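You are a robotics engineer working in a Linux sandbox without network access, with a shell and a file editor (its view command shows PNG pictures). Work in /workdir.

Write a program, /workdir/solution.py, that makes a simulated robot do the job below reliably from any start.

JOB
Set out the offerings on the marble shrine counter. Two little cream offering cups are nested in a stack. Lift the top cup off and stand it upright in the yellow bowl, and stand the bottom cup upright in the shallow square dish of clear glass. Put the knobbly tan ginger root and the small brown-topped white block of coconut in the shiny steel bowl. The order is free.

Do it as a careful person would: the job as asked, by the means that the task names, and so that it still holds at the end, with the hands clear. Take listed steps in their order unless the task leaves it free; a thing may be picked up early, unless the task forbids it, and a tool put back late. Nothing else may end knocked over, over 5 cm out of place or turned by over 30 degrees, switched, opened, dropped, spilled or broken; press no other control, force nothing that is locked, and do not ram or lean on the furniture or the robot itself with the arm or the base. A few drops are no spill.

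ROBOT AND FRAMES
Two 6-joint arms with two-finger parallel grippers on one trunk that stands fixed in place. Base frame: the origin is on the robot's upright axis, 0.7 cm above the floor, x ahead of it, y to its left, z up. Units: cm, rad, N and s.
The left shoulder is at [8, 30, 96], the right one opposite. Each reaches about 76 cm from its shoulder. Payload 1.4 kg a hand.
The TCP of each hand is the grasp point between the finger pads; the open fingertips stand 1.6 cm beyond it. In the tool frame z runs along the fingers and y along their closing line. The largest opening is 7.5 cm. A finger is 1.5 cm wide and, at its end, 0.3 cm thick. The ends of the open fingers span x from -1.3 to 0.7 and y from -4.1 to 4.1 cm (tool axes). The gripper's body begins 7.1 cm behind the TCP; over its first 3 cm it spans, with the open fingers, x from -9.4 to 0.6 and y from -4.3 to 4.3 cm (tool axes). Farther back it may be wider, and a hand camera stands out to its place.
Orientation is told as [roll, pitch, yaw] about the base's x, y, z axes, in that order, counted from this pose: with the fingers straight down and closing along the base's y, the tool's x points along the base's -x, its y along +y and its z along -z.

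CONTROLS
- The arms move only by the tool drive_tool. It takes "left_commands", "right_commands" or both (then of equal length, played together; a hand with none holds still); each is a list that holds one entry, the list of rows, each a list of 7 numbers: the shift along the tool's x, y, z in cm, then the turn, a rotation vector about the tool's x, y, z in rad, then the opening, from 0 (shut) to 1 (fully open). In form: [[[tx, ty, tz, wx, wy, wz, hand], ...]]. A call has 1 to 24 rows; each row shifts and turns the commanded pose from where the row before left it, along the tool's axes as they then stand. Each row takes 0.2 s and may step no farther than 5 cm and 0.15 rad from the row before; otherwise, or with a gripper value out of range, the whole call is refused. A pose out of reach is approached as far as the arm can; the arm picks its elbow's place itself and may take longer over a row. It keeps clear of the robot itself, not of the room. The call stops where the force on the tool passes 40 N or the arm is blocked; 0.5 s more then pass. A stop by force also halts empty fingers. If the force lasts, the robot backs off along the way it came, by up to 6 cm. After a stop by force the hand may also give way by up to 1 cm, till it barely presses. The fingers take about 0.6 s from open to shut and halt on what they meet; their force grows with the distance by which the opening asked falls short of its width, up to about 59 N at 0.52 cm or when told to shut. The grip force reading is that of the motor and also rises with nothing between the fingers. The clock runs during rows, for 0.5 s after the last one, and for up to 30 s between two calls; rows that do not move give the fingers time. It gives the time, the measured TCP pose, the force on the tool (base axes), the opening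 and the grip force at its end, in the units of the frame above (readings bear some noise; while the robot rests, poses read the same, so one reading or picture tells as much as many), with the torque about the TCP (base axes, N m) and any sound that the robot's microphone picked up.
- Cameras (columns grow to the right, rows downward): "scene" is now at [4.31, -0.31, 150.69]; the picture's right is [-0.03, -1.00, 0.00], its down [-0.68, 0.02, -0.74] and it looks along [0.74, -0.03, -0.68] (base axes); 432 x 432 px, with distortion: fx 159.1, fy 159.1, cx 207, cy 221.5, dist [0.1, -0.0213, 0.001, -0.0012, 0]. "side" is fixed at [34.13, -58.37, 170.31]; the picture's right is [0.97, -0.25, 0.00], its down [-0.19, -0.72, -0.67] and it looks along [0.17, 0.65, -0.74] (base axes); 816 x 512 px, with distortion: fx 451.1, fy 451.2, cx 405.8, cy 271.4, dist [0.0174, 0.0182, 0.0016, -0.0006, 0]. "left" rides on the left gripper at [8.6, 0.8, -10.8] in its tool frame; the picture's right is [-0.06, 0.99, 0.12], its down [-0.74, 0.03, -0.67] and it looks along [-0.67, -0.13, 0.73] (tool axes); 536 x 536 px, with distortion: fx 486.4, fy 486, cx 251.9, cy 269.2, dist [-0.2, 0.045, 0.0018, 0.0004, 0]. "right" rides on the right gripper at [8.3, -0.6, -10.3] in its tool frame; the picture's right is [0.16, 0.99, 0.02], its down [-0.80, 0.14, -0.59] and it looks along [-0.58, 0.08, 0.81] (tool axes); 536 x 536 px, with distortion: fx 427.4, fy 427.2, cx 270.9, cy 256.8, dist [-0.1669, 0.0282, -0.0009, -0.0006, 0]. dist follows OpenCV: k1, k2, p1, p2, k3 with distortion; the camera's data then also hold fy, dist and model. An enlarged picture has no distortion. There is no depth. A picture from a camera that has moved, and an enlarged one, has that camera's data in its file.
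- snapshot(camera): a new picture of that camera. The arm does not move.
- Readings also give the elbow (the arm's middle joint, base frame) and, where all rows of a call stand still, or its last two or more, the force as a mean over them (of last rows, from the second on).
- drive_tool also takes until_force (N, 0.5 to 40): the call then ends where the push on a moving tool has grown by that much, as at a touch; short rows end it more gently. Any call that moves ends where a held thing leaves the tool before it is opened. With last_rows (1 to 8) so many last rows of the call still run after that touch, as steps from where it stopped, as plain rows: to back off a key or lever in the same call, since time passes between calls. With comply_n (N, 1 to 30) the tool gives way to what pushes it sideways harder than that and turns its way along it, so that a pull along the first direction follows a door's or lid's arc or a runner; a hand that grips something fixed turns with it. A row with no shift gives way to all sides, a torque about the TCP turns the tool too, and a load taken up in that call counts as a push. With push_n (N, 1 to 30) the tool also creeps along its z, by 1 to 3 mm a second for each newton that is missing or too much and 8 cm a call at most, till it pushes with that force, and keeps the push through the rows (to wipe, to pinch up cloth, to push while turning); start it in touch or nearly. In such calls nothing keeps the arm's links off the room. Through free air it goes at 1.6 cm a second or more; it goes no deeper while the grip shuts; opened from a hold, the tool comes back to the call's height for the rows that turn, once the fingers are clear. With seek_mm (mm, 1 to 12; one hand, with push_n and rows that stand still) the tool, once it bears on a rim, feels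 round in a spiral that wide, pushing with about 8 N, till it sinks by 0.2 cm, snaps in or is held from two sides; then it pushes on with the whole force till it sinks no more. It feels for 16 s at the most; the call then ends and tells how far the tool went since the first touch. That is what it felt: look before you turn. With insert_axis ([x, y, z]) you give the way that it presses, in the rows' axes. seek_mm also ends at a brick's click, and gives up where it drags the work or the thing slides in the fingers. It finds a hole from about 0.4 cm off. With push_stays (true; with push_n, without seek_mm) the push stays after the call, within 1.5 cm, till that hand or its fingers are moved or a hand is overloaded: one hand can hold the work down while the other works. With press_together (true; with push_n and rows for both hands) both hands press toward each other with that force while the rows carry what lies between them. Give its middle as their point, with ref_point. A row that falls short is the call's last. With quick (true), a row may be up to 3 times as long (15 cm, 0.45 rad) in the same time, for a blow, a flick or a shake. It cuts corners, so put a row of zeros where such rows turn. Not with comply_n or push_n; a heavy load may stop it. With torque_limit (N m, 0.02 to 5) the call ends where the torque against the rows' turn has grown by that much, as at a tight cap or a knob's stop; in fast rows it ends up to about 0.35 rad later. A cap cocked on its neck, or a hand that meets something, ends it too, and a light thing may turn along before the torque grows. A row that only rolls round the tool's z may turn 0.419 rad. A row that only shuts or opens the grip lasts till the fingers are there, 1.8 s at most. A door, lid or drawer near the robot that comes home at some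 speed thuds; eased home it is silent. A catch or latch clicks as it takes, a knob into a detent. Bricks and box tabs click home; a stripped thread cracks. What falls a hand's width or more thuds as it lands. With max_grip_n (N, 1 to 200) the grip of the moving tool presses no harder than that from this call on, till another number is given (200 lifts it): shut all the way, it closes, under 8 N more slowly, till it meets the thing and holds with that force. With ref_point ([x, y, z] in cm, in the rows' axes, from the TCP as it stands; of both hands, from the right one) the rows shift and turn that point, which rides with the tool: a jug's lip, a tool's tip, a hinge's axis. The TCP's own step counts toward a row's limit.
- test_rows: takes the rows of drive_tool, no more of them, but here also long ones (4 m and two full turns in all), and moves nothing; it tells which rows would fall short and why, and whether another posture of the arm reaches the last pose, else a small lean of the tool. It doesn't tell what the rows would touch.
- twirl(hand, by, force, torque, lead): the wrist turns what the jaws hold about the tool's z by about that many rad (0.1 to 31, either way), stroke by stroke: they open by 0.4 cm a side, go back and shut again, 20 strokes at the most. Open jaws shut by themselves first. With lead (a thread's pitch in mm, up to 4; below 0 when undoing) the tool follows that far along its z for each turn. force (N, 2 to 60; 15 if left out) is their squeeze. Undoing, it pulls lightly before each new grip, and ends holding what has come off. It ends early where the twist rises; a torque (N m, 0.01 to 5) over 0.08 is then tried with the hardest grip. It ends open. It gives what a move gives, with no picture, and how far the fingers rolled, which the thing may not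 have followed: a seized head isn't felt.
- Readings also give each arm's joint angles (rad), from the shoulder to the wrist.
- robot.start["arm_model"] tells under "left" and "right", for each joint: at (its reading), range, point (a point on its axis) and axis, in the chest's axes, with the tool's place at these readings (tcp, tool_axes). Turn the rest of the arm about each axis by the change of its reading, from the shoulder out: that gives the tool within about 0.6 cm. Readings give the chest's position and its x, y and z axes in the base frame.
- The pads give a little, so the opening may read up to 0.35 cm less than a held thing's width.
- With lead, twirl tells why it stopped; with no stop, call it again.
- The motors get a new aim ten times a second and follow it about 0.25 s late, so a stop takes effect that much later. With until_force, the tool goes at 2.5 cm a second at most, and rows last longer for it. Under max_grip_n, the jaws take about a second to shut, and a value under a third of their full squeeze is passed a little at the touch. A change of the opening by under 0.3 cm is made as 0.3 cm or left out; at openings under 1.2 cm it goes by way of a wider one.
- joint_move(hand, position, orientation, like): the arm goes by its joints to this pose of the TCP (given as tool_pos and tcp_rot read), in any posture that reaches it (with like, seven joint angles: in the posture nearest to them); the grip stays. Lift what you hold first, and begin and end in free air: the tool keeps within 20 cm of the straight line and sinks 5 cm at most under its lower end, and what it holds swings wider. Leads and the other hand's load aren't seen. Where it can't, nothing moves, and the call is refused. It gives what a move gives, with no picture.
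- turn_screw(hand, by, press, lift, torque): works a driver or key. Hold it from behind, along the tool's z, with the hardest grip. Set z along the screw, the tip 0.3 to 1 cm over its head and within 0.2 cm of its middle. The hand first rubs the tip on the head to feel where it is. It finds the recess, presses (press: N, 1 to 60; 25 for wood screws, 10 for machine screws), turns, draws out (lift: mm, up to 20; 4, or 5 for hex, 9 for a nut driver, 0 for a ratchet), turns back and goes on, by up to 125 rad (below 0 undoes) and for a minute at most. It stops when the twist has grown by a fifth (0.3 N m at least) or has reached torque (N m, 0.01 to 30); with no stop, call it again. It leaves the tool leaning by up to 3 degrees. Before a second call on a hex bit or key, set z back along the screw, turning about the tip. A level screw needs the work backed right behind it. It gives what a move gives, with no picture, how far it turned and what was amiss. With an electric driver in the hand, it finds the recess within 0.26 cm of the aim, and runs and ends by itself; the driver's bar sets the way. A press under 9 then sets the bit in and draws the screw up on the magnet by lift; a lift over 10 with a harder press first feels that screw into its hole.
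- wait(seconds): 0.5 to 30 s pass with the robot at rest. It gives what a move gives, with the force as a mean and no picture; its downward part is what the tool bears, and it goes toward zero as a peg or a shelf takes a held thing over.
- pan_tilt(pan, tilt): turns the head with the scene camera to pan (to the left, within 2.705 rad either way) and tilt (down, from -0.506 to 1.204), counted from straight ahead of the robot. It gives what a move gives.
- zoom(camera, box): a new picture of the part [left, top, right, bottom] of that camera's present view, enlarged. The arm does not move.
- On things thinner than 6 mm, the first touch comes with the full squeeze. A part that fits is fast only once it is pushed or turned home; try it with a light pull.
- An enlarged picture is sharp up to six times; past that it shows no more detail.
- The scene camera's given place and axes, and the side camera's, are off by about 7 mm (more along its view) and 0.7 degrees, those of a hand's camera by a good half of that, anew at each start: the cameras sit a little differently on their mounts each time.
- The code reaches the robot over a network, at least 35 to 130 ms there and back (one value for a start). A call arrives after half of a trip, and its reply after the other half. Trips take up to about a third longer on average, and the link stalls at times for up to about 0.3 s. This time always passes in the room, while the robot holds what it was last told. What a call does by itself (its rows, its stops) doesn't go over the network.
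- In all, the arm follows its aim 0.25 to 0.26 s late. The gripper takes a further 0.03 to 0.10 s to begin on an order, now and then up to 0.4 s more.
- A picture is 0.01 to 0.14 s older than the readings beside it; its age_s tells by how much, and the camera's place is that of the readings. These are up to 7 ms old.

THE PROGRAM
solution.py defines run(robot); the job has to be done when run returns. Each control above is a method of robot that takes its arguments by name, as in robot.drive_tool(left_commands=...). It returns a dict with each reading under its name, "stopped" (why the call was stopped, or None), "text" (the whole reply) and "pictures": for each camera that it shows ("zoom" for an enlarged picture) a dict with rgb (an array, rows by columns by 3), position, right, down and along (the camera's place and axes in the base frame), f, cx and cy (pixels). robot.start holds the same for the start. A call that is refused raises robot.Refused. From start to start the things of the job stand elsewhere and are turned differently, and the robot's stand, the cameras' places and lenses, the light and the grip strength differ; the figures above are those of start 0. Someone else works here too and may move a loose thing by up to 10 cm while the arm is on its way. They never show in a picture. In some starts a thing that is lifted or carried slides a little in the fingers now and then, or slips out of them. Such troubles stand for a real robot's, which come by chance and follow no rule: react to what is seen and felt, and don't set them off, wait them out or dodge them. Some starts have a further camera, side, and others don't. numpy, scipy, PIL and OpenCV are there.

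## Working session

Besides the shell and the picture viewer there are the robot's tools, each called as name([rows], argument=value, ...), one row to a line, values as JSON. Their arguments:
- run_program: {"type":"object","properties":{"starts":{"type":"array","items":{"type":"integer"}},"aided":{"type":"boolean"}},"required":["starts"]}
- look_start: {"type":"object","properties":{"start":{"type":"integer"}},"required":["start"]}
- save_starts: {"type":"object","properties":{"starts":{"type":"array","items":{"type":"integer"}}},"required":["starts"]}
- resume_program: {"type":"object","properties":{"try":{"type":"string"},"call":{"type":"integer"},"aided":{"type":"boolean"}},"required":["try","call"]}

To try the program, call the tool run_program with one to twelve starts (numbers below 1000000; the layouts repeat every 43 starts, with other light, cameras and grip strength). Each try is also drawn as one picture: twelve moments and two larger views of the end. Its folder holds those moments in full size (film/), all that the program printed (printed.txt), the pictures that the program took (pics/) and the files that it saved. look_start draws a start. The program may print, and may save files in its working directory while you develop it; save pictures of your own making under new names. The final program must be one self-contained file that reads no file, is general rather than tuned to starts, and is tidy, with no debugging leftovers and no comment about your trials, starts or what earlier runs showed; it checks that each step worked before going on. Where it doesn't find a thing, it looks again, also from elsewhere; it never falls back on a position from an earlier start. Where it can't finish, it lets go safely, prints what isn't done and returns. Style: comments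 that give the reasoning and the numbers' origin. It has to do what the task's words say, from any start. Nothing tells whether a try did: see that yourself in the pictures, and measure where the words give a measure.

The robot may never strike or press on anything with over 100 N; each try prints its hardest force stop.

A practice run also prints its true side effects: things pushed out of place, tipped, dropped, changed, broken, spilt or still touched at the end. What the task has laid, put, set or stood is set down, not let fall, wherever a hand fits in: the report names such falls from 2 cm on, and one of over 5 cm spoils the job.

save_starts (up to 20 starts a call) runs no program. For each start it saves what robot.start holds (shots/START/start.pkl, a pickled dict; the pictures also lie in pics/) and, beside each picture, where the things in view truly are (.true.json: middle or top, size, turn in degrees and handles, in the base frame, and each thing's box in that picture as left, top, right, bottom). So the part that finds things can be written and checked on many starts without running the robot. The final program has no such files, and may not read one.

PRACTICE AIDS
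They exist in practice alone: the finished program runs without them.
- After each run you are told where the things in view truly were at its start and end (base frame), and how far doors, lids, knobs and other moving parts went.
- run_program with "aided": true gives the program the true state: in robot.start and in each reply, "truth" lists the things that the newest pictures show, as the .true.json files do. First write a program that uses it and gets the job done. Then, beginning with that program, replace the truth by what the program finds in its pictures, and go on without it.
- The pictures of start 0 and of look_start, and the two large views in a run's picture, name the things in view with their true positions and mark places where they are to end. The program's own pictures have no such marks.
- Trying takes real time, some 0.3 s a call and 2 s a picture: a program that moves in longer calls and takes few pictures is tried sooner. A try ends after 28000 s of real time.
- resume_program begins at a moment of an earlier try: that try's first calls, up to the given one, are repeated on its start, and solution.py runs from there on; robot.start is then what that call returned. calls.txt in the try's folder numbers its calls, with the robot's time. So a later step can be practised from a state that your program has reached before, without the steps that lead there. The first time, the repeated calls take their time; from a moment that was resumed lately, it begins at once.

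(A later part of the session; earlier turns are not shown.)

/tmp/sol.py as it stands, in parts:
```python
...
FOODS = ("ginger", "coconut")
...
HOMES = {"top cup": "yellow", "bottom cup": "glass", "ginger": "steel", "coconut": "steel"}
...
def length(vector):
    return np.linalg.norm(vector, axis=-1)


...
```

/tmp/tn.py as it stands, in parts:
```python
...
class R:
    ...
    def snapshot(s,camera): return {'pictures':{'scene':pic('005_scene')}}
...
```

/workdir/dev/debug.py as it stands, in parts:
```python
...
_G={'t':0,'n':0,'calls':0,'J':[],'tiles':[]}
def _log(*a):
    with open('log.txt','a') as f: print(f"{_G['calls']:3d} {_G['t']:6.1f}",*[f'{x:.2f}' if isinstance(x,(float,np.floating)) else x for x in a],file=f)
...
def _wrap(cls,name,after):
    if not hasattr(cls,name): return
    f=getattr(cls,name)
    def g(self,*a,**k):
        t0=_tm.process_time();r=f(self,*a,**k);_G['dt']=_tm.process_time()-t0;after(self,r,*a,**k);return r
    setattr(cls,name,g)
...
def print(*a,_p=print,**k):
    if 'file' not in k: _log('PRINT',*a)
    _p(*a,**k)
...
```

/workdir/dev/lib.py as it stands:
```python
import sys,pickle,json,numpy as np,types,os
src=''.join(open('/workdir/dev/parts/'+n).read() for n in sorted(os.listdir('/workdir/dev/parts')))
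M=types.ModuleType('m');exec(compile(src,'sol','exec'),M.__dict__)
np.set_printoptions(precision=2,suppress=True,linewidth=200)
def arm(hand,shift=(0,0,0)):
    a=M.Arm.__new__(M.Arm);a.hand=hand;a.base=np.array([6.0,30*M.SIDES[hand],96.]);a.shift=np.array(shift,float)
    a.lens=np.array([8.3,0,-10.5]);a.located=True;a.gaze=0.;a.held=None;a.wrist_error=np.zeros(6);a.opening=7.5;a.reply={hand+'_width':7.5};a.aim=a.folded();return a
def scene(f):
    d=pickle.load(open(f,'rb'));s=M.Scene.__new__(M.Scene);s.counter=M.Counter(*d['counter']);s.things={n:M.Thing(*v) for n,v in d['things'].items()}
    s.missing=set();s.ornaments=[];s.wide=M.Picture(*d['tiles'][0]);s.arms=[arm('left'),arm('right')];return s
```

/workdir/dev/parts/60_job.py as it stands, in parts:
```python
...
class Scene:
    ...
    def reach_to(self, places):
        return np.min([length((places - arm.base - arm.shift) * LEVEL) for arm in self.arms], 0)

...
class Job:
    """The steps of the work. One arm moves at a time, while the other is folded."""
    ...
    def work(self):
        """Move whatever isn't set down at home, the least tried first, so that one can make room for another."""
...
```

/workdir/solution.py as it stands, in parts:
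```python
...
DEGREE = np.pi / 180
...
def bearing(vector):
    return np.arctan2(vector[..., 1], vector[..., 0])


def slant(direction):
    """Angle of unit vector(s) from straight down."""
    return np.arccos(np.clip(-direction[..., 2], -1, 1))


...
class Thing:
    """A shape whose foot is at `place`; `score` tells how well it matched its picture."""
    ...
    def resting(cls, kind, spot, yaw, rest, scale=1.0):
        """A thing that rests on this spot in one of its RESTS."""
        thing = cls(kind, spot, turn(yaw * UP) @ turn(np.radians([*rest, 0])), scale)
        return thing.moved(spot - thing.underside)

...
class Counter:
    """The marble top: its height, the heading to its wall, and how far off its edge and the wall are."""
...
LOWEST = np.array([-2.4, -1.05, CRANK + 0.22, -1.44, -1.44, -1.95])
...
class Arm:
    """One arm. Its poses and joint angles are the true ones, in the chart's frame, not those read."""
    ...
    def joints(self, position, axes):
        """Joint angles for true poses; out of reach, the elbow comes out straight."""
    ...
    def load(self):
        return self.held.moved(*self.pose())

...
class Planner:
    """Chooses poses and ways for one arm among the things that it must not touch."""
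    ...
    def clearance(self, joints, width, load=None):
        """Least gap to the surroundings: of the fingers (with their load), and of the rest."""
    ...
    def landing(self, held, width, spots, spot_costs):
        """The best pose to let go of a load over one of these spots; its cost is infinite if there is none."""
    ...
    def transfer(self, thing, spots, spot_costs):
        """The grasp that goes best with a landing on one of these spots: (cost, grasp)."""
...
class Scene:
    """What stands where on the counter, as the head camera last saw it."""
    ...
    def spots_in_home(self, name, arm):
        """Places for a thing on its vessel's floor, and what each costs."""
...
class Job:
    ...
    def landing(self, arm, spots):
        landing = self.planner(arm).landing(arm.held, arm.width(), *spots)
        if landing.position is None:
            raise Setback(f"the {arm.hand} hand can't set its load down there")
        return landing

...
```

```bash
cd /workdir; ls runs/100_start331; cat runs/100_start331/printed.txt | head; sed -n 1,5p runs/100_start331/calls.txt; ls dev; cat dev/debug.py | head -150
```

```text
calls.txt
film
film.png
pics
printed.txt
solution.py
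1 5.4 s drive_tool
2 10.7 s drive_tool
3 10.8 s snapshot
4 11.2 s zoom
5 11.3 s zoom
build.sh
chk.py
crop.py
debug.py
dr.py
e.py
e1.py
e2.py
e3.py
ed.py
ev0.pkl
ev1.pkl
exp.py
g.py
held.sh
kin.py
lg.sh
lib.py
m.png
m2.png
mont.py
mov.py
o0.txt
o1.txt
old
out.txt
ov.py
parts
path.py
pt.py
reg.pkl
rg.py
rs.py
sl.py
t1.py
t10.py
t11.py
t12.py
t13.py
t14.py
t15.py
t16.py
t17.py
t18.py
t19.py
t2.py
t3.py
t4.py
t5.py
t6.py
t7.py
t8.py
t9.py
tab.py
unused.py
util.py
v1.py
v10.py
v11.py
v12.py
v13.py
v14.py
v2.py
v3.py
v4.py
v5.py
v6.py
v7.py
v8.py
v9.py
w1.py
w10.py
w11.py
w12.py
w2.py
w3.py
w4.py
w5.py
w6.py
w7.py
w8.py
w9.py
x1.py
x10.py
x11.py
x12.py
x13.py
x14.py
x15.py
x16.py
x17.py
x18.py
x2.py
x3.py
x5.py
x6.py
x7.py
x8.py
x9.py


# ===== development wrappers (not part of the final program)
import pickle as _pk, time as _tm, traceback as _tb
np.set_printoptions(precision=2,suppress=True,linewidth=200)
_NM={'offering cup':'cup','yellow dish':'yellow','glass ashtray':'glass','fresh ginger root':'ginger','weighing bowl':'steel','dried coconut piece':'coconut'}
_G={'t':0,'n':0,'calls':0,'J':[],'tiles':[]}
def _log(*a):
    with open('log.txt','a') as f: print(f"{_G['calls']:3d} {_G['t']:6.1f}",*[f'{x:.2f}' if isinstance(x,(float,np.floating)) else x for x in a],file=f)
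def _draw(pic,things,tag,flip=True,hidden=None):
    im=np.clip(pic.rgb,0,255).astype(np.uint8)[...,::-1].copy()
    if hidden is not None: cv2.drawContours(im,cv2.findContours(hidden.astype(np.uint8),1,1)[0],-1,(255,128,0),1)
    for th in things:
        p,t,v=th.shape.outline(th.inward(pic.position)[None])
        for u in pic.project(th.outward(p[0][v[0]])): cv2.circle(im,tuple(int(x) for x in np.round(u).clip(-999,9999)),1,(0,0,255),-1)
    if flip: im=im[::-1,::-1].copy()
    cv2.putText(im,f"{_G['calls']} {tag}",(4,22),0,.7,(0,255,255),2);cv2.imwrite(f"{'h' if flip else 's'}{_G['calls']:03d}.jpg",im)
def _wrap(cls,name,after):
    if not hasattr(cls,name): return
    f=getattr(cls,name)
    def g(self,*a,**k):
        t0=_tm.process_time();r=f(self,*a,**k);_G['dt']=_tm.process_time()-t0;after(self,r,*a,**k);return r
    setattr(cls,name,g)
def _ori(R): return f'yaw {bearing(R[:,2])/DEGREE:.0f} tilt {np.arccos(-R[2,2])/DEGREE:.0f}'
def _lean(th): return np.arccos(np.clip(th.axes[2,2],-1,1))/DEGREE
def _cups(): return [(*t['centre'],t.get('tilt',0)) for n,t in _G['truth'].items() if n[:3]=='cup']
_wrap(Job,'__init__',lambda s,r,*a:_G.update(job=s))
def _td(s,r,p,*a):
    if _G['truth']: s.robot.snapshot(camera=s.hand)
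    _log('  touch',s.pose()[0]-p,_cups())
_wrap(Arm,'touch_down',_td)
def _fit(s,r,th,*a,**k):
    _G['fit']=(s,r,th)
    if k.get('soft')==4: _log('   part',r.score,f"z {r.middle[2]-_G['job'].scene.things['bottom cup'].middle[2]:.2f} lean {_lean(r):.0f}",_cups())
_wrap(Edges,'fit',_fit)
def _ht(s,r,arm,st):
    E,f,_=_G['fit'];p,R=arm.pose();_log('  DEPTH',(f.at_height(4.8)-p-R@CORNER)[2],'lift',(f.place-st.place)[2],'score',f.score,r);_draw(E.picture,[f],'depth')
_wrap(Job,'holds_top_cup',_ht)
_wrap(Chart,'locate',lambda s,r,*a:_G.update(loc=r is not None))
def _look(s,r,*a):
    _log('  look',s.hand[0],'reg' if _G['loc'] else 'NOREG',s.shift,s.wrist_error[3:]/DEGREE,*(['held',s.held.middle,f'lean {_lean(s.load()):.0f}',s.held.score] if s.held else []))
    _draw(r.picture,[s.load()] if s.held else [],'look')
_wrap(Arm,'look',_look)
_c=Job.confirm
def _confirm(s,arm,name,*a,**k):
    try: return _c(s,arm,name,*a,**k)
    finally:
        E,r,th=_G['fit'];r=r if 'pos' not in _G or E.picture.position is not _G['pos'] else Thing(r.kind,r.place,r.axes,1,-1.);_G['pos']=E.picture.position;_log('  confirm',name,r.score,r.place-th.place);_draw(E.picture,[r]+([arm.load()] if arm.held else []),f'{name} {r.score:.2f}')
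Job.confirm=_confirm
_wrap(Arm,'settle',lambda s,r,j,*a,**k:_log('  settle',s.pose()[0]-s.pose_at(j)[0],'trim',(s.trim*1e3).round().astype(int),'F',s.reply[s.hand+'_ft_force']))
_wrap(Arm,'grip',lambda s,r,o,*a:o==0 and _log('  grip',float(o),'->',s.width(),s.reply[s.hand+'_finger_force']))
_wrap(Arm,'drive',lambda s,r,st,*a,**k:_G['J'].append((s.hand,len(st),s.aim,s.sense,s.trim,s.measured())))
_wrap(Planner,'transfer',lambda s,r,th,*a,**k:_log('transfer',s.arm.hand,th.kind,f"reach {length((th.place-s.arm.base)*LEVEL)-2:.0f}",*([r[0],'grasp',r[1].cost,_ori(r[1].axes),r[1].width] if r[1] else ['none']),f"{_G['dt']:.1f}s"))
_wrap(Survey,'__init__',lambda s,r,*a:_G.update(survey=s))
def _upd(s,r,*a,tag='survey',**k):
    _log(tag,*([f'z {s.counter.z:.1f} {s.counter.front:.0f}-{s.counter.back:.0f}'] if a else []),*[f'|{n[:3]} '+('MISSING' if n in s.missing else f'{t.place[0]:.1f},{t.place[1]:.1f} {t.score:.2f}'+'H'*int(s.is_home(n))+('' if t.upright else f' L{_lean(t):.0f}/{bearing(t.axes[:,2])/DEGREE:.0f}')) for n,t in s.things.items()],f"{_G['dt']:.1f}s")
    if tag=='survey' and _G['truth']: _log('  truth',*[f"|{n[:4]} {t['centre'][0]},{t['centre'][1]} y{t['yaw']:.0f} t{t.get('tilt',0)}" for n,t in _G['truth'].items()])
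    _draw(_G['survey'].view,s.known()+s.ornaments,'',False,_G['survey'].hidden)
_wrap(Scene,'review',_upd);_wrap(Scene,'glance',lambda s,r,*a,**k:_upd(s,r,tag='  glance'))
_wrap(Job,'landing',lambda s,r,*a:_log('  landing',r.cost,_ori(r.axes),'fall',r.fall,'total',(r.position+r.axes@a[0].held.middle-r.spot)[2]-a[0].held.shape.height/2,f"{_G['dt']:.1f}s"))
def _tiles(s,r,*a,**k):
    _pk.dump(dict(tiles=[(p.rgb.astype(np.uint8),p.position,p.axes,p.focal,p.centre) for p in r],counter=(s.counter.z,s.counter.yaw,s.counter.front,s.counter.back),
        things={n:(t.kind,t.place,t.axes,t.scale) for n,t in getattr(s,'things',{}).items()},truth=list(_G['truth'].values())),open(f"tiles{_G['calls']:03d}.pkl",'wb'))
_wrap(Scene,'enlargements',_tiles)
def _seek(s,r,sv,name):
    if sv.view.position[2]<140:
        _log('  handseek',name,name not in s.missing,s.things[name].place,s.things[name].score);_draw(sv.view,s.known(),'',False,sv.hidden)
_wrap(Scene,'seek',_seek)
class _Spy:
    def __init__(s,r): s._r=r;_G['truth']={}
    def __getattr__(s,n):
        f=getattr(s._r,n)
        if n in ('start','Refused'): return f
        def g(**k):
            r=f(**k);_G['calls']+=1;_G['t']=r.get('time_s',_G['t'])
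            if r.get('stopped'): _log('STOPPED',r['stopped'])
            for key in r:
                if 'reach' in key or 'sound' in key or 'heard' in key: _log('NOTE',key,r[key])
            cups=[t for t in r.get('truth',[]) if t['name']=='offering cup']
            for t in r.get('truth',[]):
                if t['name'] in _NM:
                    key=_NM[t['name']]
                    if key=='cup':
                        if len(cups)<2: continue
                        key+=str(cups.index(t))
                    o=_G['truth'].get(key)
                    if o and key in ('yellow','steel','glass') and length(np.subtract(o['centre'],t['centre']))>.35: _log('TRUTH moved',key,o['centre'],t['centre'])
                    _G['truth'][key]=t
            return r
        return g
_run=run
def print(*a,_p=print,**k):
    if 'file' not in k: _log('PRINT',*a)
    _p(*a,**k)
def run(robot):
    try: _run(_Spy(robot))
    except BaseException: _log(_tb.format_exc());raise
    finally: _pk.dump(_G['J'],open('joints.pkl','wb'));_log('end cpu',_tm.process_time(),'rss',__import__('resource').getrusage(0).ru_maxrss>>10)
def _bowl(n): t=_G['truth'].get(n);return t and (t['centre'],round(t['yaw']),t.get('tilt',0))
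_hl=Job.haul
def _haul(s,arm,poses):
    name=min(BOWLS,key=lambda n:length(s.scene.things[n].place-poses[0][0]))
    _log('HAUL',arm.hand,name,'step',poses[-1][0]-poses[0][0],'rolls',[round(np.arcsin(R[2,1])/DEGREE) for p,R in poses],_bowl(name),'reach',s.scene.reach_to(s.scene.things[name].place))
    _G['haul']=name
    try: _hl(s,arm,poses)
    finally: _G['haul']=None
Job.haul=_haul
def _hd(s,r,*a):
    if _G.get('haul') and _G['truth'] and s.opening<1.2:
        s.robot.snapshot(camera=s.hand);s.robot.snapshot(camera='scene');_log('   haul',s.opening,s.width(),s.pose()[0],_bowl(_G['haul']),_cups()[:1])
_wrap(Arm,'drive',_hd)
_ts=Arm.take_stock
def _take_stock(s):
    _log('STOCK',s.hand,s.reading()[0]-s.command[0],[l[:160] for l in s.reply['text'].splitlines() if 'reach' in l]);_ts(s)
Arm.take_stock=_take_stock
```

```bash
cd /workdir/dev; cat w12.py | head -50; ls ../shots | head -3; cat > /tmp/f1.py <<'E'
import sys,pickle,types
sys.path.insert(0,'/workdir')
from solution import *
np.set_printoptions(precision=2,suppress=True)
st=pickle.load(open('/workdir/shots/0/start.pkl','rb'))
rb=types.SimpleNamespace(start=st)
arm=Arm(rb,'left')
z=95
for kind in ('ginger','coconut'):
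  for d in (55,60,62,64,65,66,67,68,69,70,71,72):
    c=Counter(z,0,45,90)
    bowl=Thing('steel',[6+d,30,z])
    g=Thing.resting(kind,np.array([55,10,z]),-0.4,(0,0))
    sc=Scene.__new__(Scene);sc.things={'steel':bowl,kind:g}
    spots=sc.spots_in_home(kind,arm)
    P=Planner(arm,c,[bowl])
    cost,gr=P.transfer(g,*spots)
    if not gr: print(d,'none');continue
    r=P.landing(gr.held,gr.width,*spots)
    mid=r.position+r.axes@gr.held.middle
    j=arm.joints(r.position,r.axes)
    print(kind,d,f'cost {cost:.1f} grasp tilt {slant(gr.axes[:,2])/DEGREE:.0f} land tilt {slant(r.axes[:,2])/DEGREE:.0f} yaw {bearing(r.axes[:,2])/DEGREE:.0f} fall {r.fall:.1f} total {(mid-r.spot)[2]-gr.held.shape.height/2:.1f}',r.spot-bowl.place,'elbow',round(j[2]-LOWEST[2],2),np.ravel(P.clearance(j[None],gr.width+1)))
E
python3 /tmp/f1.py
```

```text
from lib import *
class R: start=pickle.load(open('../shots/4300/start.pkl','rb'))
arms=[Arm(R,h) for h in SIDES]
c=Counter(95,0,float(sys.argv[1]),83)
for y in (-30,-15,0):
  for x in (54,58,62,66,70):
    row=[]
    for yaw in (0,):
        cup=Thing.resting('cup',np.array([x,y,95.]),yaw*DEGREE,(180,0));best=(np.inf,None,None)
        for a in arms:
            spots=np.array([[c.front+d,a.base[1]+s,95] for d in (5.5,8) for s in(-5,0)]);P=Planner(a,c,[])
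            k,g=P.transfer(cup,spots,np.zeros(4))
            if k<best[0]: best=k,g,a
        row.append('   -   ' if best[1] is None else f"{best[2].hand[0]}{np.degrees(np.arctan2(-best[1].held.axes[0,2],-best[1].held.axes[2,2])):3.0f}:{best[0]:2.0f}")
    print(x,y,*row)
0
1
10
ginger 55 cost 1.9 grasp tilt 38 land tilt 48 yaw -45 fall 0.0 total 0.4 [ 1.2 -1.6  0.7] elbow 0.47 [0.53 0.88]
ginger 60 cost 2.7 grasp tilt 38 land tilt 48 yaw 30 fall 0.0 total 0.6 [1.2 1.6 0.7] elbow 0.2 [0.39 0.99]
ginger 62 cost 3.3 grasp tilt 36 land tilt 48 yaw 0 fall 0.4 total 0.5 [1.2 0.  0.7] elbow 0.25 [0.6  0.86]
ginger 64 cost 4.1 grasp tilt 50 land tilt 54 yaw 15 fall 0.6 total 1.5 [1.2 1.6 0.7] elbow 0.19 [0.45 1.15]
ginger 65 cost 4.5 grasp tilt 46 land tilt 57 yaw 15 fall 1.0 total 1.7 [1.2 1.6 0.7] elbow 0.24 [0.45 1.11]
ginger 66 cost 5.3 grasp tilt 52 land tilt 60 yaw 15 fall 1.2 total 2.0 [1.2 1.6 0.7] elbow 0.25 [0.45 0.72]
ginger 67 cost 5.3 grasp tilt 40 land tilt 57 yaw 0 fall 0.2 total 0.9 [-1.2  0.   0.7] elbow 0.42 [0.15 0.42]
ginger 68 cost 5.4 grasp tilt 40 land tilt 57 yaw 0 fall 0.2 total 0.9 [-1.2  0.   0.7] elbow 0.3 [0.15 0.42]
ginger 69 cost 5.9 grasp tilt 30 land tilt 60 yaw 0 fall 0.0 total 2.2 [-2.2  0.   0.7] elbow 0.42 [0.16 0.75]
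ginger 70 cost 5.9 grasp tilt 30 land tilt 60 yaw 0 fall 0.0 total 2.2 [-2.2  0.   0.7] elbow 0.29 [0.16 0.75]
ginger 71 cost 6.5 grasp tilt 30 land tilt 60 yaw 0 fall 0.0 total 2.2 [-2.2  0.   0.7] elbow 0.12 [0.16 0.75]
ginger 72 cost 7.6 grasp tilt 30 land tilt 63 yaw 0 fall 0.2 total 2.4 [-2.2  0.   0.7] elbow 0.15 [0.18 0.16]
coconut 55 cost 2.1 grasp tilt 28 land tilt 48 yaw -45 fall 0.0 total 0.8 [ 1.2 -1.6  0.7] elbow 0.46 [0.78 1.17]
coconut 60 cost 2.7 grasp tilt 34 land tilt 48 yaw 15 fall 0.0 total 1.1 [1.2 1.6 0.7] elbow 0.4 [0.55 1.35]
coconut 62 cost 3.1 grasp tilt 40 land tilt 51 yaw 15 fall 0.0 total 1.2 [1.2 1.6 0.7] elbow 0.32 [0.45 1.2 ]
coconut 64 cost 3.8 grasp tilt 44 land tilt 54 yaw -15 fall 0.2 total 1.4 [ 1.2 -1.6  0.7] elbow 0.21 [0.45 1.15]
coconut 65 cost 4.3 grasp tilt 44 land tilt 57 yaw -15 fall 0.6 total 1.8 [ 1.2 -1.6  0.7] elbow 0.25 [0.5  1.17]
coconut 66 cost 4.9 grasp tilt 56 land tilt 60 yaw -15 fall 0.6 total 2.0 [ 1.2 -1.6  0.7] elbow 0.26 [0.5  0.74]
coconut 67 cost 5.5 grasp tilt 46 land tilt 57 yaw 0 fall 0.4 total 2.1 [-1.2 -1.6  0.7] elbow 0.36 [0.15 1.6 ]
coconut 68 cost 5.6 grasp tilt 34 land tilt 57 yaw 0 fall 0.4 total 1.1 [-1.2  0.   0.7] elbow 0.3 [0.15 0.65]
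coconut 69 cost 5.6 grasp tilt 32 land tilt 60 yaw 0 fall 0.0 total 1.7 [-2.2  0.   0.7] elbow 0.44 [0.16 0.36]
coconut 70 cost 5.6 grasp tilt 32 land tilt 60 yaw 0 fall 0.0 total 1.7 [-2.2  0.   0.7] elbow 0.31 [0.16 0.36]
coconut 71 cost 6.1 grasp tilt 32 land tilt 60 yaw 0 fall 0.0 total 1.7 [-2.2  0.   0.7] elbow 0.15 [0.16 0.36]
coconut 72 cost 7.8 grasp tilt 34 land tilt 63 yaw 0 fall 0.8 total 2.5 [-2.2  0.   0.7] elbow 0.14 [0.15 0.34]
```

```bash
cd /workdir/dev; cmp ../solution.py old/solution_099.py && echo same; cat x18.py; cat build.sh; ls ../runs | tail -4; cat x17.py
```

```text
same
def _run(robot):
    job=Job(robot);sd=job.set_down;once=set()
    def set_down(arm,name,landing):
        sd(arm,name,landing)
        if name not in once and landing.spot[2]>job.scene.counter.z+.1:
            once.add(name);job.taken.add(name);raise Setback('pretend it fell')
    job.set_down=set_down
    job.work()
#!/bin/sh
cd /workdir/dev
if [ "$1" = final ]; then cat parts/*.py > ../solution.py; else cat parts/*.py debug.py $1 > ../solution.py; fi
python3 -m py_compile ../solution.py && wc -l ../solution.py; rm -rf ../__pycache__
100_start328
100_start329
100_start330
100_start331
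_grips=grips
def _run(robot):
    global grips
    job=Job(robot);job.move('top cup');sc=job.scene;name='bottom cup';fresh=True
    def true():
        r=robot.snapshot(camera='scene')
        c=[t for t in r['truth'] if t['name']=='offering cup']
        r=robot.snapshot(camera=arm.hand)
        c+=[t for t in r['truth'] if t['name']=='offering cup']
        return min(c,key=lambda t:length((np.array(t['centre'])-sc.things[name].middle)*LEVEL))
    k=np.random.randint(4);spoilt=0
    for _ in range(24):
        th=sc.things[name]
        if name in sc.missing or spoilt>4: return
        if not th.upright:
            spoilt+=1;job.move(name);fresh=True;continue
        try:
            if fresh: arm=min(job.arms,key=lambda a:length(th.place-a.base));home=th.place
            grips=lambda t:[(t.at_height(3.6),0.95,None,CUP_WIDTH,0.)]
            gs=job.planner(arm,name).grasps(th);grips=_grips
            if not gs: return
            g=min(gs,key=lambda g:abs(slant(g.axes[:,2])-68*DEGREE))
            off=g.position-th.place
            if fresh:
                job.planner(arm).go_to_see(g.position+7*UP,g.axes,7);job.sight(arm,name,.35)
            arm.opening=g.opening;fresh=False
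            job.planner(arm).go(arm.nearest(g.position+3.2*UP,g.axes))
            th=job.pinch(arm,name,g,off)
            p,R=arm.pose();p=p+(home-th.place)*LEVEL
            k+=1;h=(2.0,2.7)[k//2%2];arm.settle(arm.nearest(p+(h+1.1)*UP,R),.2,2);arm.settle(arm.nearest(p+h*UP,R),.2,2)
            a=true();w=arm.width();z0=arm.pose()[0];est=arm.load().levelled(sc.counter.z)
            if k%2==0: arm.release()
            else:
                arm.held=None
                arm.grip(w+1.0)
            b=true();d=np.subtract(b['centre'],a['centre'])
            _log('DROP','AB'[k%2],f"{-d[2]:.1f} {length(d*LEVEL):.1f} {a.get('tilt',0)} {b.get('tilt',0)}",d[:2],arm.pose()[0]-z0)
            sc.things[name]=est.moved(d*LEVEL)
            if b.get('tilt',0)>20: raise Setback('tipped')
        except Setback as e:
            grips=_grips;_log('setback',e);job.back_off(arm,name);job.fold(arm);sc.review(handled=name);fresh=True
```

```bash
cd /workdir/dev; cat > x19.py <<'E'
_rel=Arm.release
def _st(s):
    s.robot.snapshot(camera=s.hand);s.robot.snapshot(camera='scene')
    T=_G['truth'];b=np.array(T['steel']['centre'])-(0,0,2.8)
    return f"bowl {b} t{T['steel'].get('tilt',0)} "+' '.join(f"{n[:3]} {np.array(T[n]['centre'])-b} t{T[n].get('tilt',0)}" for n in FOODS if length(np.array(T[n]['centre'])-b)<9)
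def _release(s,*a):
    food=s.held is not None and s.held.kind in FOODS
    if food: _log('REL before',_st(s),'believed',s.load().middle-_G['job'].scene.things['steel'].place,'reach',_G['job'].scene.reach_to(_G['job'].scene.things['steel'].place))
    _rel(s,*a)
    if food: _log('REL after ',_st(s))
Arm.release=_release
_wrap(Job,'landing',lambda s,r,*a:_log('  LAND spot',r.spot-s.scene.things['steel'].place,'mid',r.position+r.axes@a[0].held.middle-s.scene.things['steel'].place))
def _run(robot):
    del HOMES['top cup'],HOMES['bottom cup']
    Job(robot).work()
E
sh build.sh x19.py
```

```text
2029 ../solution.py
```

run_program(starts=[331,329,318,324,317,323,322,320], aided=true)

```text
start 331: the program ran to its end; ended at 135 s after 81 calls; force stops 0; side effects: fresh ginger root was let fall 3 cm into its place; picture: runs/101_start331/film.png
truly, at the start (base frame, cm): offering cup middle [56.6, -9.3, 97.2], turned 175.0 degrees; yellow dish middle [54.1, -28.7, 97.2], turned -20.0 degrees; offering cup middle [56.6, -9.3, 96.0], turned 175.0 degrees; glass ashtray middle [54.0, -42.9, 95.4], turned 84.0 degrees; fresh ginger root middle [53.7, 20.0, 95.3], turned -174.0 degrees; weighing bowl middle [71.2, 5.0, 97.0], turned -85.0 degrees; dried coconut piece middle [63.5, 25.0, 95.0], turned 2.0 degrees; incense bowl middle [65.5, 47.9, 98.7], turned 146.0 degrees; pagoda ornament middle [77.2, 30.4, 105.7], turned -178.0 degrees; pagoda ornament middle [68.2, -32.4, 108.4], turned -155.0 degrees
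truly, at the end (base frame, cm): offering cup middle [56.6, -9.3, 97.2], turned 175.0 degrees; yellow dish middle [54.1, -28.7, 97.2], turned -20.0 degrees; offering cup middle [56.6, -9.3, 96.0], turned 175.0 degrees; glass ashtray middle [54.0, -42.9, 95.4], turned 84.0 degrees; fresh ginger root middle [69.6, 3.6, 95.7], turned 164.0 degrees; weighing bowl middle [70.2, 5.1, 97.0], turned -86.0 degrees; dried coconut piece middle [69.2, 6.6, 96.5], turned -52.0 degrees

start 329: the program ran to its end; ended at 160 s after 91 calls; force stops 0; side effects: none; picture: runs/101_start329/film.png
truly, at the start (base frame, cm): offering cup middle [57.8, 1.3, 97.2], turned -179.0 degrees; yellow dish middle [63.0, -18.5, 97.3], turned -89.0 degrees; offering cup middle [57.8, 1.3, 96.0], turned -179.0 degrees; glass ashtray middle [55.4, -33.4, 95.5], turned 65.0 degrees; fresh ginger root middle [54.5, 23.3, 95.3], turned 98.0 degrees; weighing bowl middle [74.2, 17.0, 97.0], turned 26.0 degrees; dried coconut piece middle [53.1, 34.4, 95.0], turned -53.0 degrees; incense bowl middle [61.3, 58.6, 98.7], turned 156.0 degrees
truly, at the end (base frame, cm): offering cup middle [57.8, 1.3, 97.2], turned -179.0 degrees; yellow dish middle [63.0, -18.5, 97.3], turned -89.0 degrees; offering cup middle [57.8, 1.3, 96.0], turned -179.0 degrees; glass ashtray middle [55.4, -33.4, 95.5], turned 65.0 degrees; fresh ginger root middle [73.9, 15.3, 95.7], turned 176.0 degrees; weighing bowl middle [73.5, 16.5, 97.0], turned 30.0 degrees; dried coconut piece middle [73.4, 15.1, 97.6], turned -34.0 degrees

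start 318: the program ran to its end; ended at 135 s after 87 calls; force stops 0; side effects: none; picture: runs/101_start318/film.png
truly, at the start (base frame, cm): offering cup middle [53.5, -3.2, 98.6], turned 177.0 degrees; yellow dish middle [50.3, -15.1, 98.7], turned 7.0 degrees; offering cup middle [53.5, -3.2, 97.4], turned 177.0 degrees; glass ashtray middle [54.3, -32.3, 96.9], turned 111.0 degrees; fresh ginger root middle [59.7, 31.0, 96.7], turned -143.0 degrees; weighing bowl middle [68.5, 15.6, 98.4], turned 170.0 degrees; dried coconut piece middle [51.8, 35.3, 96.4], turned 138.0 degrees; incense bowl middle [60.3, 54.4, 100.2], turned 175.0 degrees; pagoda ornament middle [71.6, 32.2, 108.5], turned 155.0 degrees; pagoda ornament middle [72.6, -30.2, 110.8], turned -177.0 degrees
truly, at the end (base frame, cm): offering cup middle [53.5, -3.2, 98.6], turned 177.0 degrees; yellow dish middle [50.3, -15.1, 98.7], turned 7.0 degrees; offering cup middle [53.5, -3.2, 97.4], turned 177.0 degrees; glass ashtray middle [54.3, -32.3, 96.9], turned 111.0 degrees; fresh ginger root middle [67.2, 16.9, 97.4], turned 133.0 degrees; weighing bowl middle [65.7, 15.8, 98.4], turned 162.0 degrees; dried coconut piece middle [65.8, 14.1, 97.5], turned 167.0 degrees

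start 324: the program ran to its end; ended at 133 s after 85 calls; force stops 0; side effects: fresh ginger root was let fall 4 cm into its place; picture: runs/101_start324/film.png
truly, at the start (base frame, cm): offering cup middle [60.3, -0.5, 98.7], turned -177.0 degrees; yellow dish middle [73.5, -3.8, 98.8], turned 17.0 degrees; offering cup middle [60.3, -0.5, 97.5], turned -177.0 degrees; glass ashtray middle [64.1, -26.9, 97.0], turned 60.0 degrees; fresh ginger root middle [61.5, 37.1, 96.8], turned -91.0 degrees; weighing bowl middle [71.3, 12.4, 98.5], turned -103.0 degrees; dried coconut piece middle [63.6, 24.8, 96.5], turned -162.0 degrees; incense bowl middle [62.3, 55.8, 100.3], turned -162.0 degrees; pagoda ornament middle [77.5, 40.8, 107.2], turned 145.0 degrees; pagoda ornament middle [79.4, -19.2, 111.7], turned 176.0 degrees
truly, at the end (base frame, cm): offering cup middle [60.3, -0.5, 98.7], turned -177.0 degrees; yellow dish middle [73.5, -3.8, 98.8], turned 17.0 degrees; offering cup middle [60.3, -0.5, 97.5], turned -177.0 degrees; glass ashtray middle [64.1, -26.9, 97.0], turned 60.0 degrees; fresh ginger root middle [72.6, 11.4, 97.2], turned -90.0 degrees; weighing bowl middle [71.3, 12.4, 98.5], turned -103.0 degrees; dried coconut piece middle [70.6, 14.0, 97.9], turned 160.0 degrees

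start 317: the program ran to its end; ended at 190 s after 130 calls; force stops 0; side effects: none; picture: runs/101_start317/film.png
truly, at the start (base frame, cm): offering cup middle [59.3, -8.9, 97.0], turned 177.0 degrees; yellow dish middle [59.3, -21.7, 97.1], turned -94.0 degrees; offering cup middle [59.3, -8.9, 95.8], turned 177.0 degrees; glass ashtray middle [55.6, -41.8, 95.3], turned 64.0 degrees; fresh ginger root middle [56.6, 16.1, 95.1], turned 82.0 degrees; weighing bowl middle [75.8, 10.7, 96.8], turned -40.0 degrees; dried coconut piece middle [63.5, 36.1, 94.8], turned 144.0 degrees; incense bowl middle [68.0, 48.5, 98.5], turned 170.0 degrees; pagoda ornament middle [72.9, -32.2, 109.4], turned 179.0 degrees; pagoda ornament middle [78.5, 32.3, 106.4], turned 131.0 degrees
truly, at the end (base frame, cm): offering cup middle [59.3, -8.9, 97.0], turned 177.0 degrees; yellow dish middle [59.3, -21.7, 97.1], turned -94.0 degrees; offering cup middle [59.3, -8.9, 95.8], turned 177.0 degrees; glass ashtray middle [55.6, -41.8, 95.3], turned 64.0 degrees; fresh ginger root middle [71.9, 10.2, 95.5], turned 128.0 degrees; weighing bowl middle [72.1, 10.0, 96.8], turned -39.0 degrees; dried coconut piece middle [69.5, 10.9, 96.7], turned 75.0 degrees

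start 323: the program ran to its end; ended at 188 s after 130 calls; force stops 0; side effects: fresh ginger root was let fall 4 cm into its place; picture: runs/101_start323/film.png
truly, at the start (base frame, cm): offering cup middle [63.8, -3.9, 98.0], turned -179.0 degrees; yellow dish middle [69.3, -14.7, 98.1], turned 91.0 degrees; offering cup middle [63.8, -3.9, 96.9], turned -179.0 degrees; glass ashtray middle [64.4, -32.4, 96.4], turned -95.0 degrees; fresh ginger root middle [61.5, 19.3, 96.2], turned -170.0 degrees; weighing bowl middle [76.3, 12.2, 97.9], turned -111.0 degrees; dried coconut piece middle [63.5, 27.2, 95.9], turned 131.0 degrees; incense bowl middle [66.9, 52.0, 99.6], turned 171.0 degrees; pagoda ornament middle [77.7, 38.7, 108.1], turned -171.0 degrees; pagoda ornament middle [80.7, -28.7, 109.7], turned -175.0 degrees
truly, at the end (base frame, cm): offering cup middle [63.8, -3.9, 98.0], turned -179.0 degrees; yellow dish middle [69.3, -14.7, 98.1], turned 91.0 degrees; offering cup middle [63.8, -3.9, 96.9], turned -179.0 degrees; glass ashtray middle [64.4, -32.4, 96.4], turned -95.0 degrees; fresh ginger root middle [76.0, 14.2, 96.8], turned 149.0 degrees; weighing bowl middle [74.4, 12.8, 97.9], turned -108.0 degrees; dried coconut piece middle [72.8, 12.9, 97.0], turned 112.0 degrees

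start 322: the program ran to its end; ended at 140 s after 91 calls; force stops 0; side effects: none; picture: runs/101_start322/film.png
truly, at the start (base frame, cm): offering cup middle [59.6, -9.5, 98.4], turned 179.0 degrees; yellow dish middle [60.2, -22.4, 98.4], turned -143.0 degrees; offering cup middle [59.6, -9.5, 97.2], turned 179.0 degrees; glass ashtray middle [58.5, -39.3, 96.7], turned 167.0 degrees; fresh ginger root middle [68.8, 19.1, 96.5], turned 86.0 degrees; weighing bowl middle [68.2, 5.1, 98.2], turned -60.0 degrees; dried coconut piece middle [62.5, 28.1, 96.2], turned 49.0 degrees; incense bowl middle [64.2, 46.5, 99.9], turned 161.0 degrees; pagoda ornament middle [73.3, -29.7, 111.4], turned 146.0 degrees; pagoda ornament middle [75.9, 28.9, 107.5], turned 149.0 degrees
truly, at the end (base frame, cm): offering cup middle [59.6, -9.5, 98.4], turned 179.0 degrees; yellow dish middle [60.2, -22.4, 98.4], turned -143.0 degrees; offering cup middle [59.6, -9.5, 97.2], turned 179.0 degrees; glass ashtray middle [58.5, -39.3, 96.7], turned 167.0 degrees; fresh ginger root middle [69.0, 4.6, 96.9], turned 72.0 degrees; weighing bowl middle [68.1, 5.1, 98.2], turned -60.0 degrees; dried coconut piece middle [66.9, 3.7, 97.9], turned -14.0 degrees

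start 320: the program ran to its end; ended at 137 s after 88 calls; force stops 0; side effects: none; picture: runs/101_start320/film.png
truly, at the start (base frame, cm): offering cup middle [56.5, -1.1, 98.2], turned -174.0 degrees; yellow dish middle [65.2, -13.2, 98.3], turned -169.0 degrees; offering cup middle [56.5, -1.1, 97.0], turned -174.0 degrees; glass ashtray middle [64.6, -35.9, 96.5], turned 11.0 degrees; fresh ginger root middle [57.1, 42.1, 96.3], turned 168.0 degrees; weighing bowl middle [68.8, 16.5, 98.0], turned 10.0 degrees; dried coconut piece middle [55.4, 25.4, 96.0], turned -60.0 degrees; incense bowl middle [54.0, 57.1, 99.8], turned -169.0 degrees; pagoda ornament middle [76.6, -26.3, 110.1], turned 134.0 degrees; pagoda ornament middle [68.3, 36.5, 107.7], turned 178.0 degrees; pagoda ornament middle [77.1, -47.1, 115.9], turned 144.0 degrees
truly, at the end (base frame, cm): offering cup middle [56.5, -1.1, 98.2], turned -174.0 degrees; yellow dish middle [65.2, -13.2, 98.3], turned -169.0 degrees; offering cup middle [56.5, -1.1, 97.0], turned -174.0 degrees; glass ashtray middle [64.6, -35.9, 96.5], turned 11.0 degrees; fresh ginger root middle [68.4, 14.8, 96.7], turned -171.0 degrees; weighing bowl middle [68.9, 16.6, 98.0], turned 10.0 degrees; dried coconut piece middle [69.3, 18.0, 96.4], turned -5.0 degrees
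```

```bash
cd /workdir/runs; for s in 331 329 318 324 317 323 322 320; do echo == $s; awk '/landing|LAND/{l[$3]=$0} /settle/{st=$0} /REL before/{print l["landing"]; print l["LAND"]; print st} /REL|TRUTH|PRINT/{print}' 101_start$s/log.txt | cut -c1-230; done
```

```text
== 331
 24   67.9   landing 5.93 yaw -21 tilt 63 fall 0.80 total 2.13 0.1s
 24   67.9   LAND spot [-1.69 -1.07  0.7 ] mid [-1.69 -1.07  3.93]
 28   72.9   settle [ 0.18 -0.2   0.11] trim [  2 -10  12 -19  -4   2] F [4.8, -2.7, 1.0]
 30   72.9 REL before bowl [70.9  4.9 94.2] t0 gin [-1.4 -0.9  4.6] t30 believed [-1.5  -1.28  4.15] reach 70.47
 36   78.0 REL after  bowl [70.5  5.  94.2] t0 gin [-0.5 -1.4  1.5] t0
 60  116.3   landing 5.91 yaw -21 tilt 60 fall 0.00 total 2.54 0.0s
 60  116.3   LAND spot [-2.8   1.06  0.7 ] mid [-2.8   1.06  4.04]
 64  120.8   settle [0.14 0.2  0.12] trim [  4 -14   7  -8  -1  -2] F [9.4, -3.9, 1.2]
 66  120.8 REL before bowl [70.4  5.  94.2] t0 gin [-0.5 -1.4  1.5] t0 coc [-2.6  1.3  4.3] t10 believed [-2.66  1.26  4.26] reach 70.13
 72  126.0 REL after  bowl [70.2  5.1 94.2] t0 gin [-0.6 -1.5  1.5] t0 coc [-1.   1.5  2.3] t31
== 329
 28   76.9   landing 5.59 yaw 4 tilt 63 fall 0.80 total 2.27 0.1s
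 28   76.9   LAND spot [-1.48 -1.35  0.7 ] mid [-1.48 -1.35  4.07]
 31   81.7   settle [-0.16  0.05  0.17] trim [0 1 4 8 1 0] F [-14.1, 3.8, -3.2]
 33   81.7 REL before bowl [74.  16.7 94.3] t3 gin [-0.4 -1.6  4. ] t25 believed [-1.64 -1.3   4.33] reach 69.53
 39   88.0 REL after  bowl [73.5 16.5 94.2] t0 gin [ 0.4 -1.2  1.5] t0
 68  137.6   landing 5.02 yaw -26 tilt 63 fall 0.00 total 2.79 0.0s
 68  137.6   LAND spot [-0.31 -1.57  0.7 ] mid [-0.31 -1.57  4.29]
 74  146.2   settle [-0.16  0.   -0.34] trim [  1 -19   9  -9  -4   5] F [-6.5, 0.6, -4.3]
 76  146.2 REL before bowl [73.5 16.5 94.2] t0 gin [ 0.4 -1.2  1.5] t0 coc [-0.2 -1.4  4.1] t18 believed [-0.48 -1.57  4.05] reach 68.36
 82  151.2 REL after  bowl [73.5 16.5 94.2] t0 gin [ 0.4 -1.2  1.5] t0 coc [-0.1 -1.4  3.4] t0
== 318
 27   65.0   landing 4.21 yaw 4 tilt 57 fall 1.00 total 1.70 0.1s
 27   65.0   LAND spot [1.48 1.34 0.7 ] mid [1.48 1.34 3.51]
 31   69.3   settle [-0.09  0.16  0.1 ] trim [  1  -4 -18   8  -1  -1] F [6.9, -2.2, 0.0]
 33   69.3 REL before bowl [68.5 15.6 95.6] t0 gin [1.6 1.7 3.7] t11 believed [1.39 1.5  3.7 ] reach 65.05
 39   74.0 REL after  bowl [68.6 15.6 95.6] t0 gin [1.2 0.8 1.8] t73
 65  115.8   landing 5.01 yaw -12 tilt 60 fall 0.00 total 2.02 0.1s
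 65  115.8   LAND spot [ 1.17 -0.25  0.7 ] mid [ 1.17 -0.25  3.52]
 70  121.3   settle [ 0.28 -0.04  0.9 ] trim [-5 14  6 21  2 -7] F [-8.2, 2.4, 0.3]
 72  121.3 REL before bowl [68.6 15.6 95.6] t0 gin [1.3 0.7 1.9] t72 coc [ 1.2 -0.2  4.1] t3 believed [ 1.47 -0.29  4.55] reach 65.29
 78  126.2 REL after  bowl [68.6 15.6 95.6] t0 gin [1.3 1.3 1.8] t73 coc [ 0.2 -1.5  1.9] t82
 80  133.1 TRUTH moved steel [68.6, 15.6, 98.4] [65.7, 15.8, 98.4]
== 324
 23   67.4   landing 8.05 yaw -15 tilt 60 fall 2.60 total 2.78 0.3s
 23   67.4   LAND spot [0.  0.  0.7] mid [0.   0.   4.58]
 28   72.5   settle [-0.06 -0.08  0.  ] trim [ -1  -4 -26   5   4  -2] F [-11.5, 3.6, -6.0]
 30   72.5 REL before bowl [71.3 12.4 95.7] t0 gin [-0.1  0.3  4.6] t20 believed [-0.06 -0.08  4.69] reach 67.30
 36   77.0 REL after  bowl [71.3 12.4 95.7] t0 gin [ 1.  -0.6  1.5] t180
 63  115.7   landing 5.14 yaw -15 tilt 60 fall 0.00 total 2.69 0.0s
 63  115.7   LAND spot [0.41 1.55 0.7 ] mid [0.41 1.55 4.19]
 68  120.6   settle [-0.05 -0.02 -0.  ] trim [  2  -4 -18   3  -1  -1] F [9.7, -2.6, 0.1]
 70  120.6 REL before bowl [71.3 12.4 95.7] t0 gin [ 1.  -0.6  1.5] t180 coc [0.3 1.3 4. ] t14 believed [0.36 1.53 4.28] reach 67.44
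 76  125.0 REL after  bowl [71.3 12.4 95.7] t0 gin [ 1.3 -1.   1.5] t180 coc [-0.7  1.6  2.2] t36
== 317
 25   71.3   landing 8.36 yaw -15 tilt 63 fall 0.00 total 3.44 0.1s
 25   71.3   LAND spot [-2.89  0.8   0.7 ] mid [-2.89  0.8   5.24]
 29   75.6   settle [-0.01  0.14  0.03] trim [  0 -27  21 -23   2   0] F [7.8, -2.4, 2.4]
 31   75.6 REL before bowl [75.5 10.8 94. ] t0 gin [-2.8  0.7  5.1] t17 believed [-2.9   0.94  5.37] reach 72.52
 37   80.4 REL after  bowl [75.5 10.8 94. ] t0 gin [0.  0.3 1.5] t0
 57  112.9 TRUTH moved steel [75.5, 10.8, 96.8] [75.2, 11.1, 97.3]
 60  116.5 TRUTH moved steel [75.2, 11.1, 97.3] [72.1, 10.0, 96.9]
109  172.3   landing 6.49 yaw -17 tilt 60 fall 0.80 total 2.98 0.1s
109  172.3   LAND spot [-2.11  0.64  0.7 ] mid [-2.11  0.64  4.48]
113  176.6   settle [-0.04 -0.03  0.14] trim [  0 -18   0  -3   3   3] F [11.3, -3.0, 2.4]
115  176.6 REL before bowl [72.2 10.  94. ] t0 gin [-0.3  0.2  1.5] t0 coc [-2.2  0.3  4.4] t12 believed [-2.15  0.6   4.73] reach 69.20
121  181.8 REL after  bowl [72.1 10.  94. ] t0 gin [-0.2  0.2  1.5] t0 coc [-2.6  0.9  2.7] t47
== 323
 19   58.4 TRUTH moved steel [76.3, 12.2, 97.9] [77.2, 11.7, 98.6]
 22   61.8 TRUTH moved steel [77.2, 11.7, 98.6] [74.3, 12.7, 98.1]
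 69  113.6   landing 7.03 yaw -15 tilt 63 fall 1.20 total 3.21 0.1s
 69  113.6   LAND spot [-2.12  0.58  0.7 ] mid [-2.12  0.58  5.01]
 73  117.8   settle [-0.06  0.04  0.01] trim [ -3 -15   0 -13   4   1] F [13.3, -4.0, 3.4]
 75  117.8 REL before bowl [74.2 12.8 95.1] t0 gin [-1.5  0.2  5.4] t21 believed [-2.18  0.62  5.12] reach 70.37
 81  122.5 REL after  bowl [74.4 12.8 95.1] t0 gin [1.6 1.4 1.7] t114
107  168.6   landing 6.40 yaw -15 tilt 63 fall 0.80 total 3.17 0.1s
107  168.6   LAND spot [-2.12  0.58  0.7 ] mid [-2.12  0.58  4.67]
113  174.3   settle [ 0.01 -0.02 -0.21] trim [ -3 -17   9 -17   0   3] F [5.6, -0.8, -0.4]
115  174.3 REL before bowl [74.4 12.8 95.1] t0 gin [1.6 1.4 1.7] t114 coc [-1.9  0.4  4.6] t6 believed [-2.12  0.55  4.56] reach 70.21
121  178.8 REL after  bowl [74.4 12.8 95.1] t0 gin [1.6 1.4 1.7] t114 coc [-1.6  0.1  1.9] t39
== 322
 29   64.7   landing 6.18 yaw -22 tilt 57 fall 1.80 total 1.80 0.2s
 29   64.7   LAND spot [0.  0.  0.7] mid [0.  0.  3.6]
 34   69.9   settle [ 0.09 -0.07 -0.25] trim [ -3 -25  35 -21   0  -2] F [3.2, -0.7, -0.7]
 36   69.9 REL before bowl [68.2  5.1 95.4] t0 gin [0.  0.  3.2] t7 believed [ 0.09 -0.07  3.45] reach 66.80
 42   74.7 REL after  bowl [68.1  5.1 95.4] t0 gin [ 0.8 -0.5  1.5] t0
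 72  122.3   landing 4.87 yaw -22 tilt 60 fall 0.00 total 2.24 0.1s
 72  122.3   LAND spot [-0.6  -1.48  0.7 ] mid [-0.6  -1.48  3.74]
 75  127.0   settle [-0.   -0.15 -0.09] trim [ -6 -11  -6   1   5  -5] F [8.8, -3.2, 1.8]
 77  127.0 REL before bowl [68.1  5.1 95.4] t0 gin [ 0.8 -0.5  1.5] t0 coc [-0.4 -1.8  3.7] t13 believed [-0.61 -1.63  3.74] reach 66.82
 83  131.9 REL after  bowl [68.1  5.1 95.4] t0 gin [ 0.9 -0.5  1.5] t0 coc [-1.2 -1.4  2.5] t54
== 320
 24   57.6   landing 4.09 yaw 2 tilt 57 fall 1.20 total 1.83 0.2s
 24   57.6   LAND spot [1.53 1.29 0.7 ] mid [1.53 1.29 3.63]
 29   63.0   settle [0.11 0.09 0.66] trim [  1  -1 -37  12   3   3] F [-3.4, 0.9, -2.5]
 31   63.0 REL before bowl [68.8 16.5 95.2] t0 gin [1.5 1.1 4.5] t11 believed [1.65 1.38 4.4 ] reach 65.21
 37   67.5 REL after  bowl [68.9 16.5 95.2] t0 gin [-0.6 -1.4  1.5] t116
 66  119.0   landing 4.40 yaw 2 tilt 60 fall 0.00 total 2.59 0.0s
 66  119.0   LAND spot [1.53 1.29 0.7 ] mid [1.53 1.29 4.09]
 71  124.1   settle [-0.    0.04 -0.1 ] trim [  0 -21  12 -14   3   3] F [-2.0, 0.6, -2.6]
 73  124.1 REL before bowl [68.9 16.5 95.2] t0 gin [-0.6 -1.4  1.5] t116 coc [1.5 1.5 4. ] t11 believed [1.52 1.33 4.08] reach 65.38
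 79  128.8 REL after  bowl [68.9 16.6 95.2] t0 gin [-0.5 -1.8  1.5] t116 coc [0.4 1.4 1.2] t0
```

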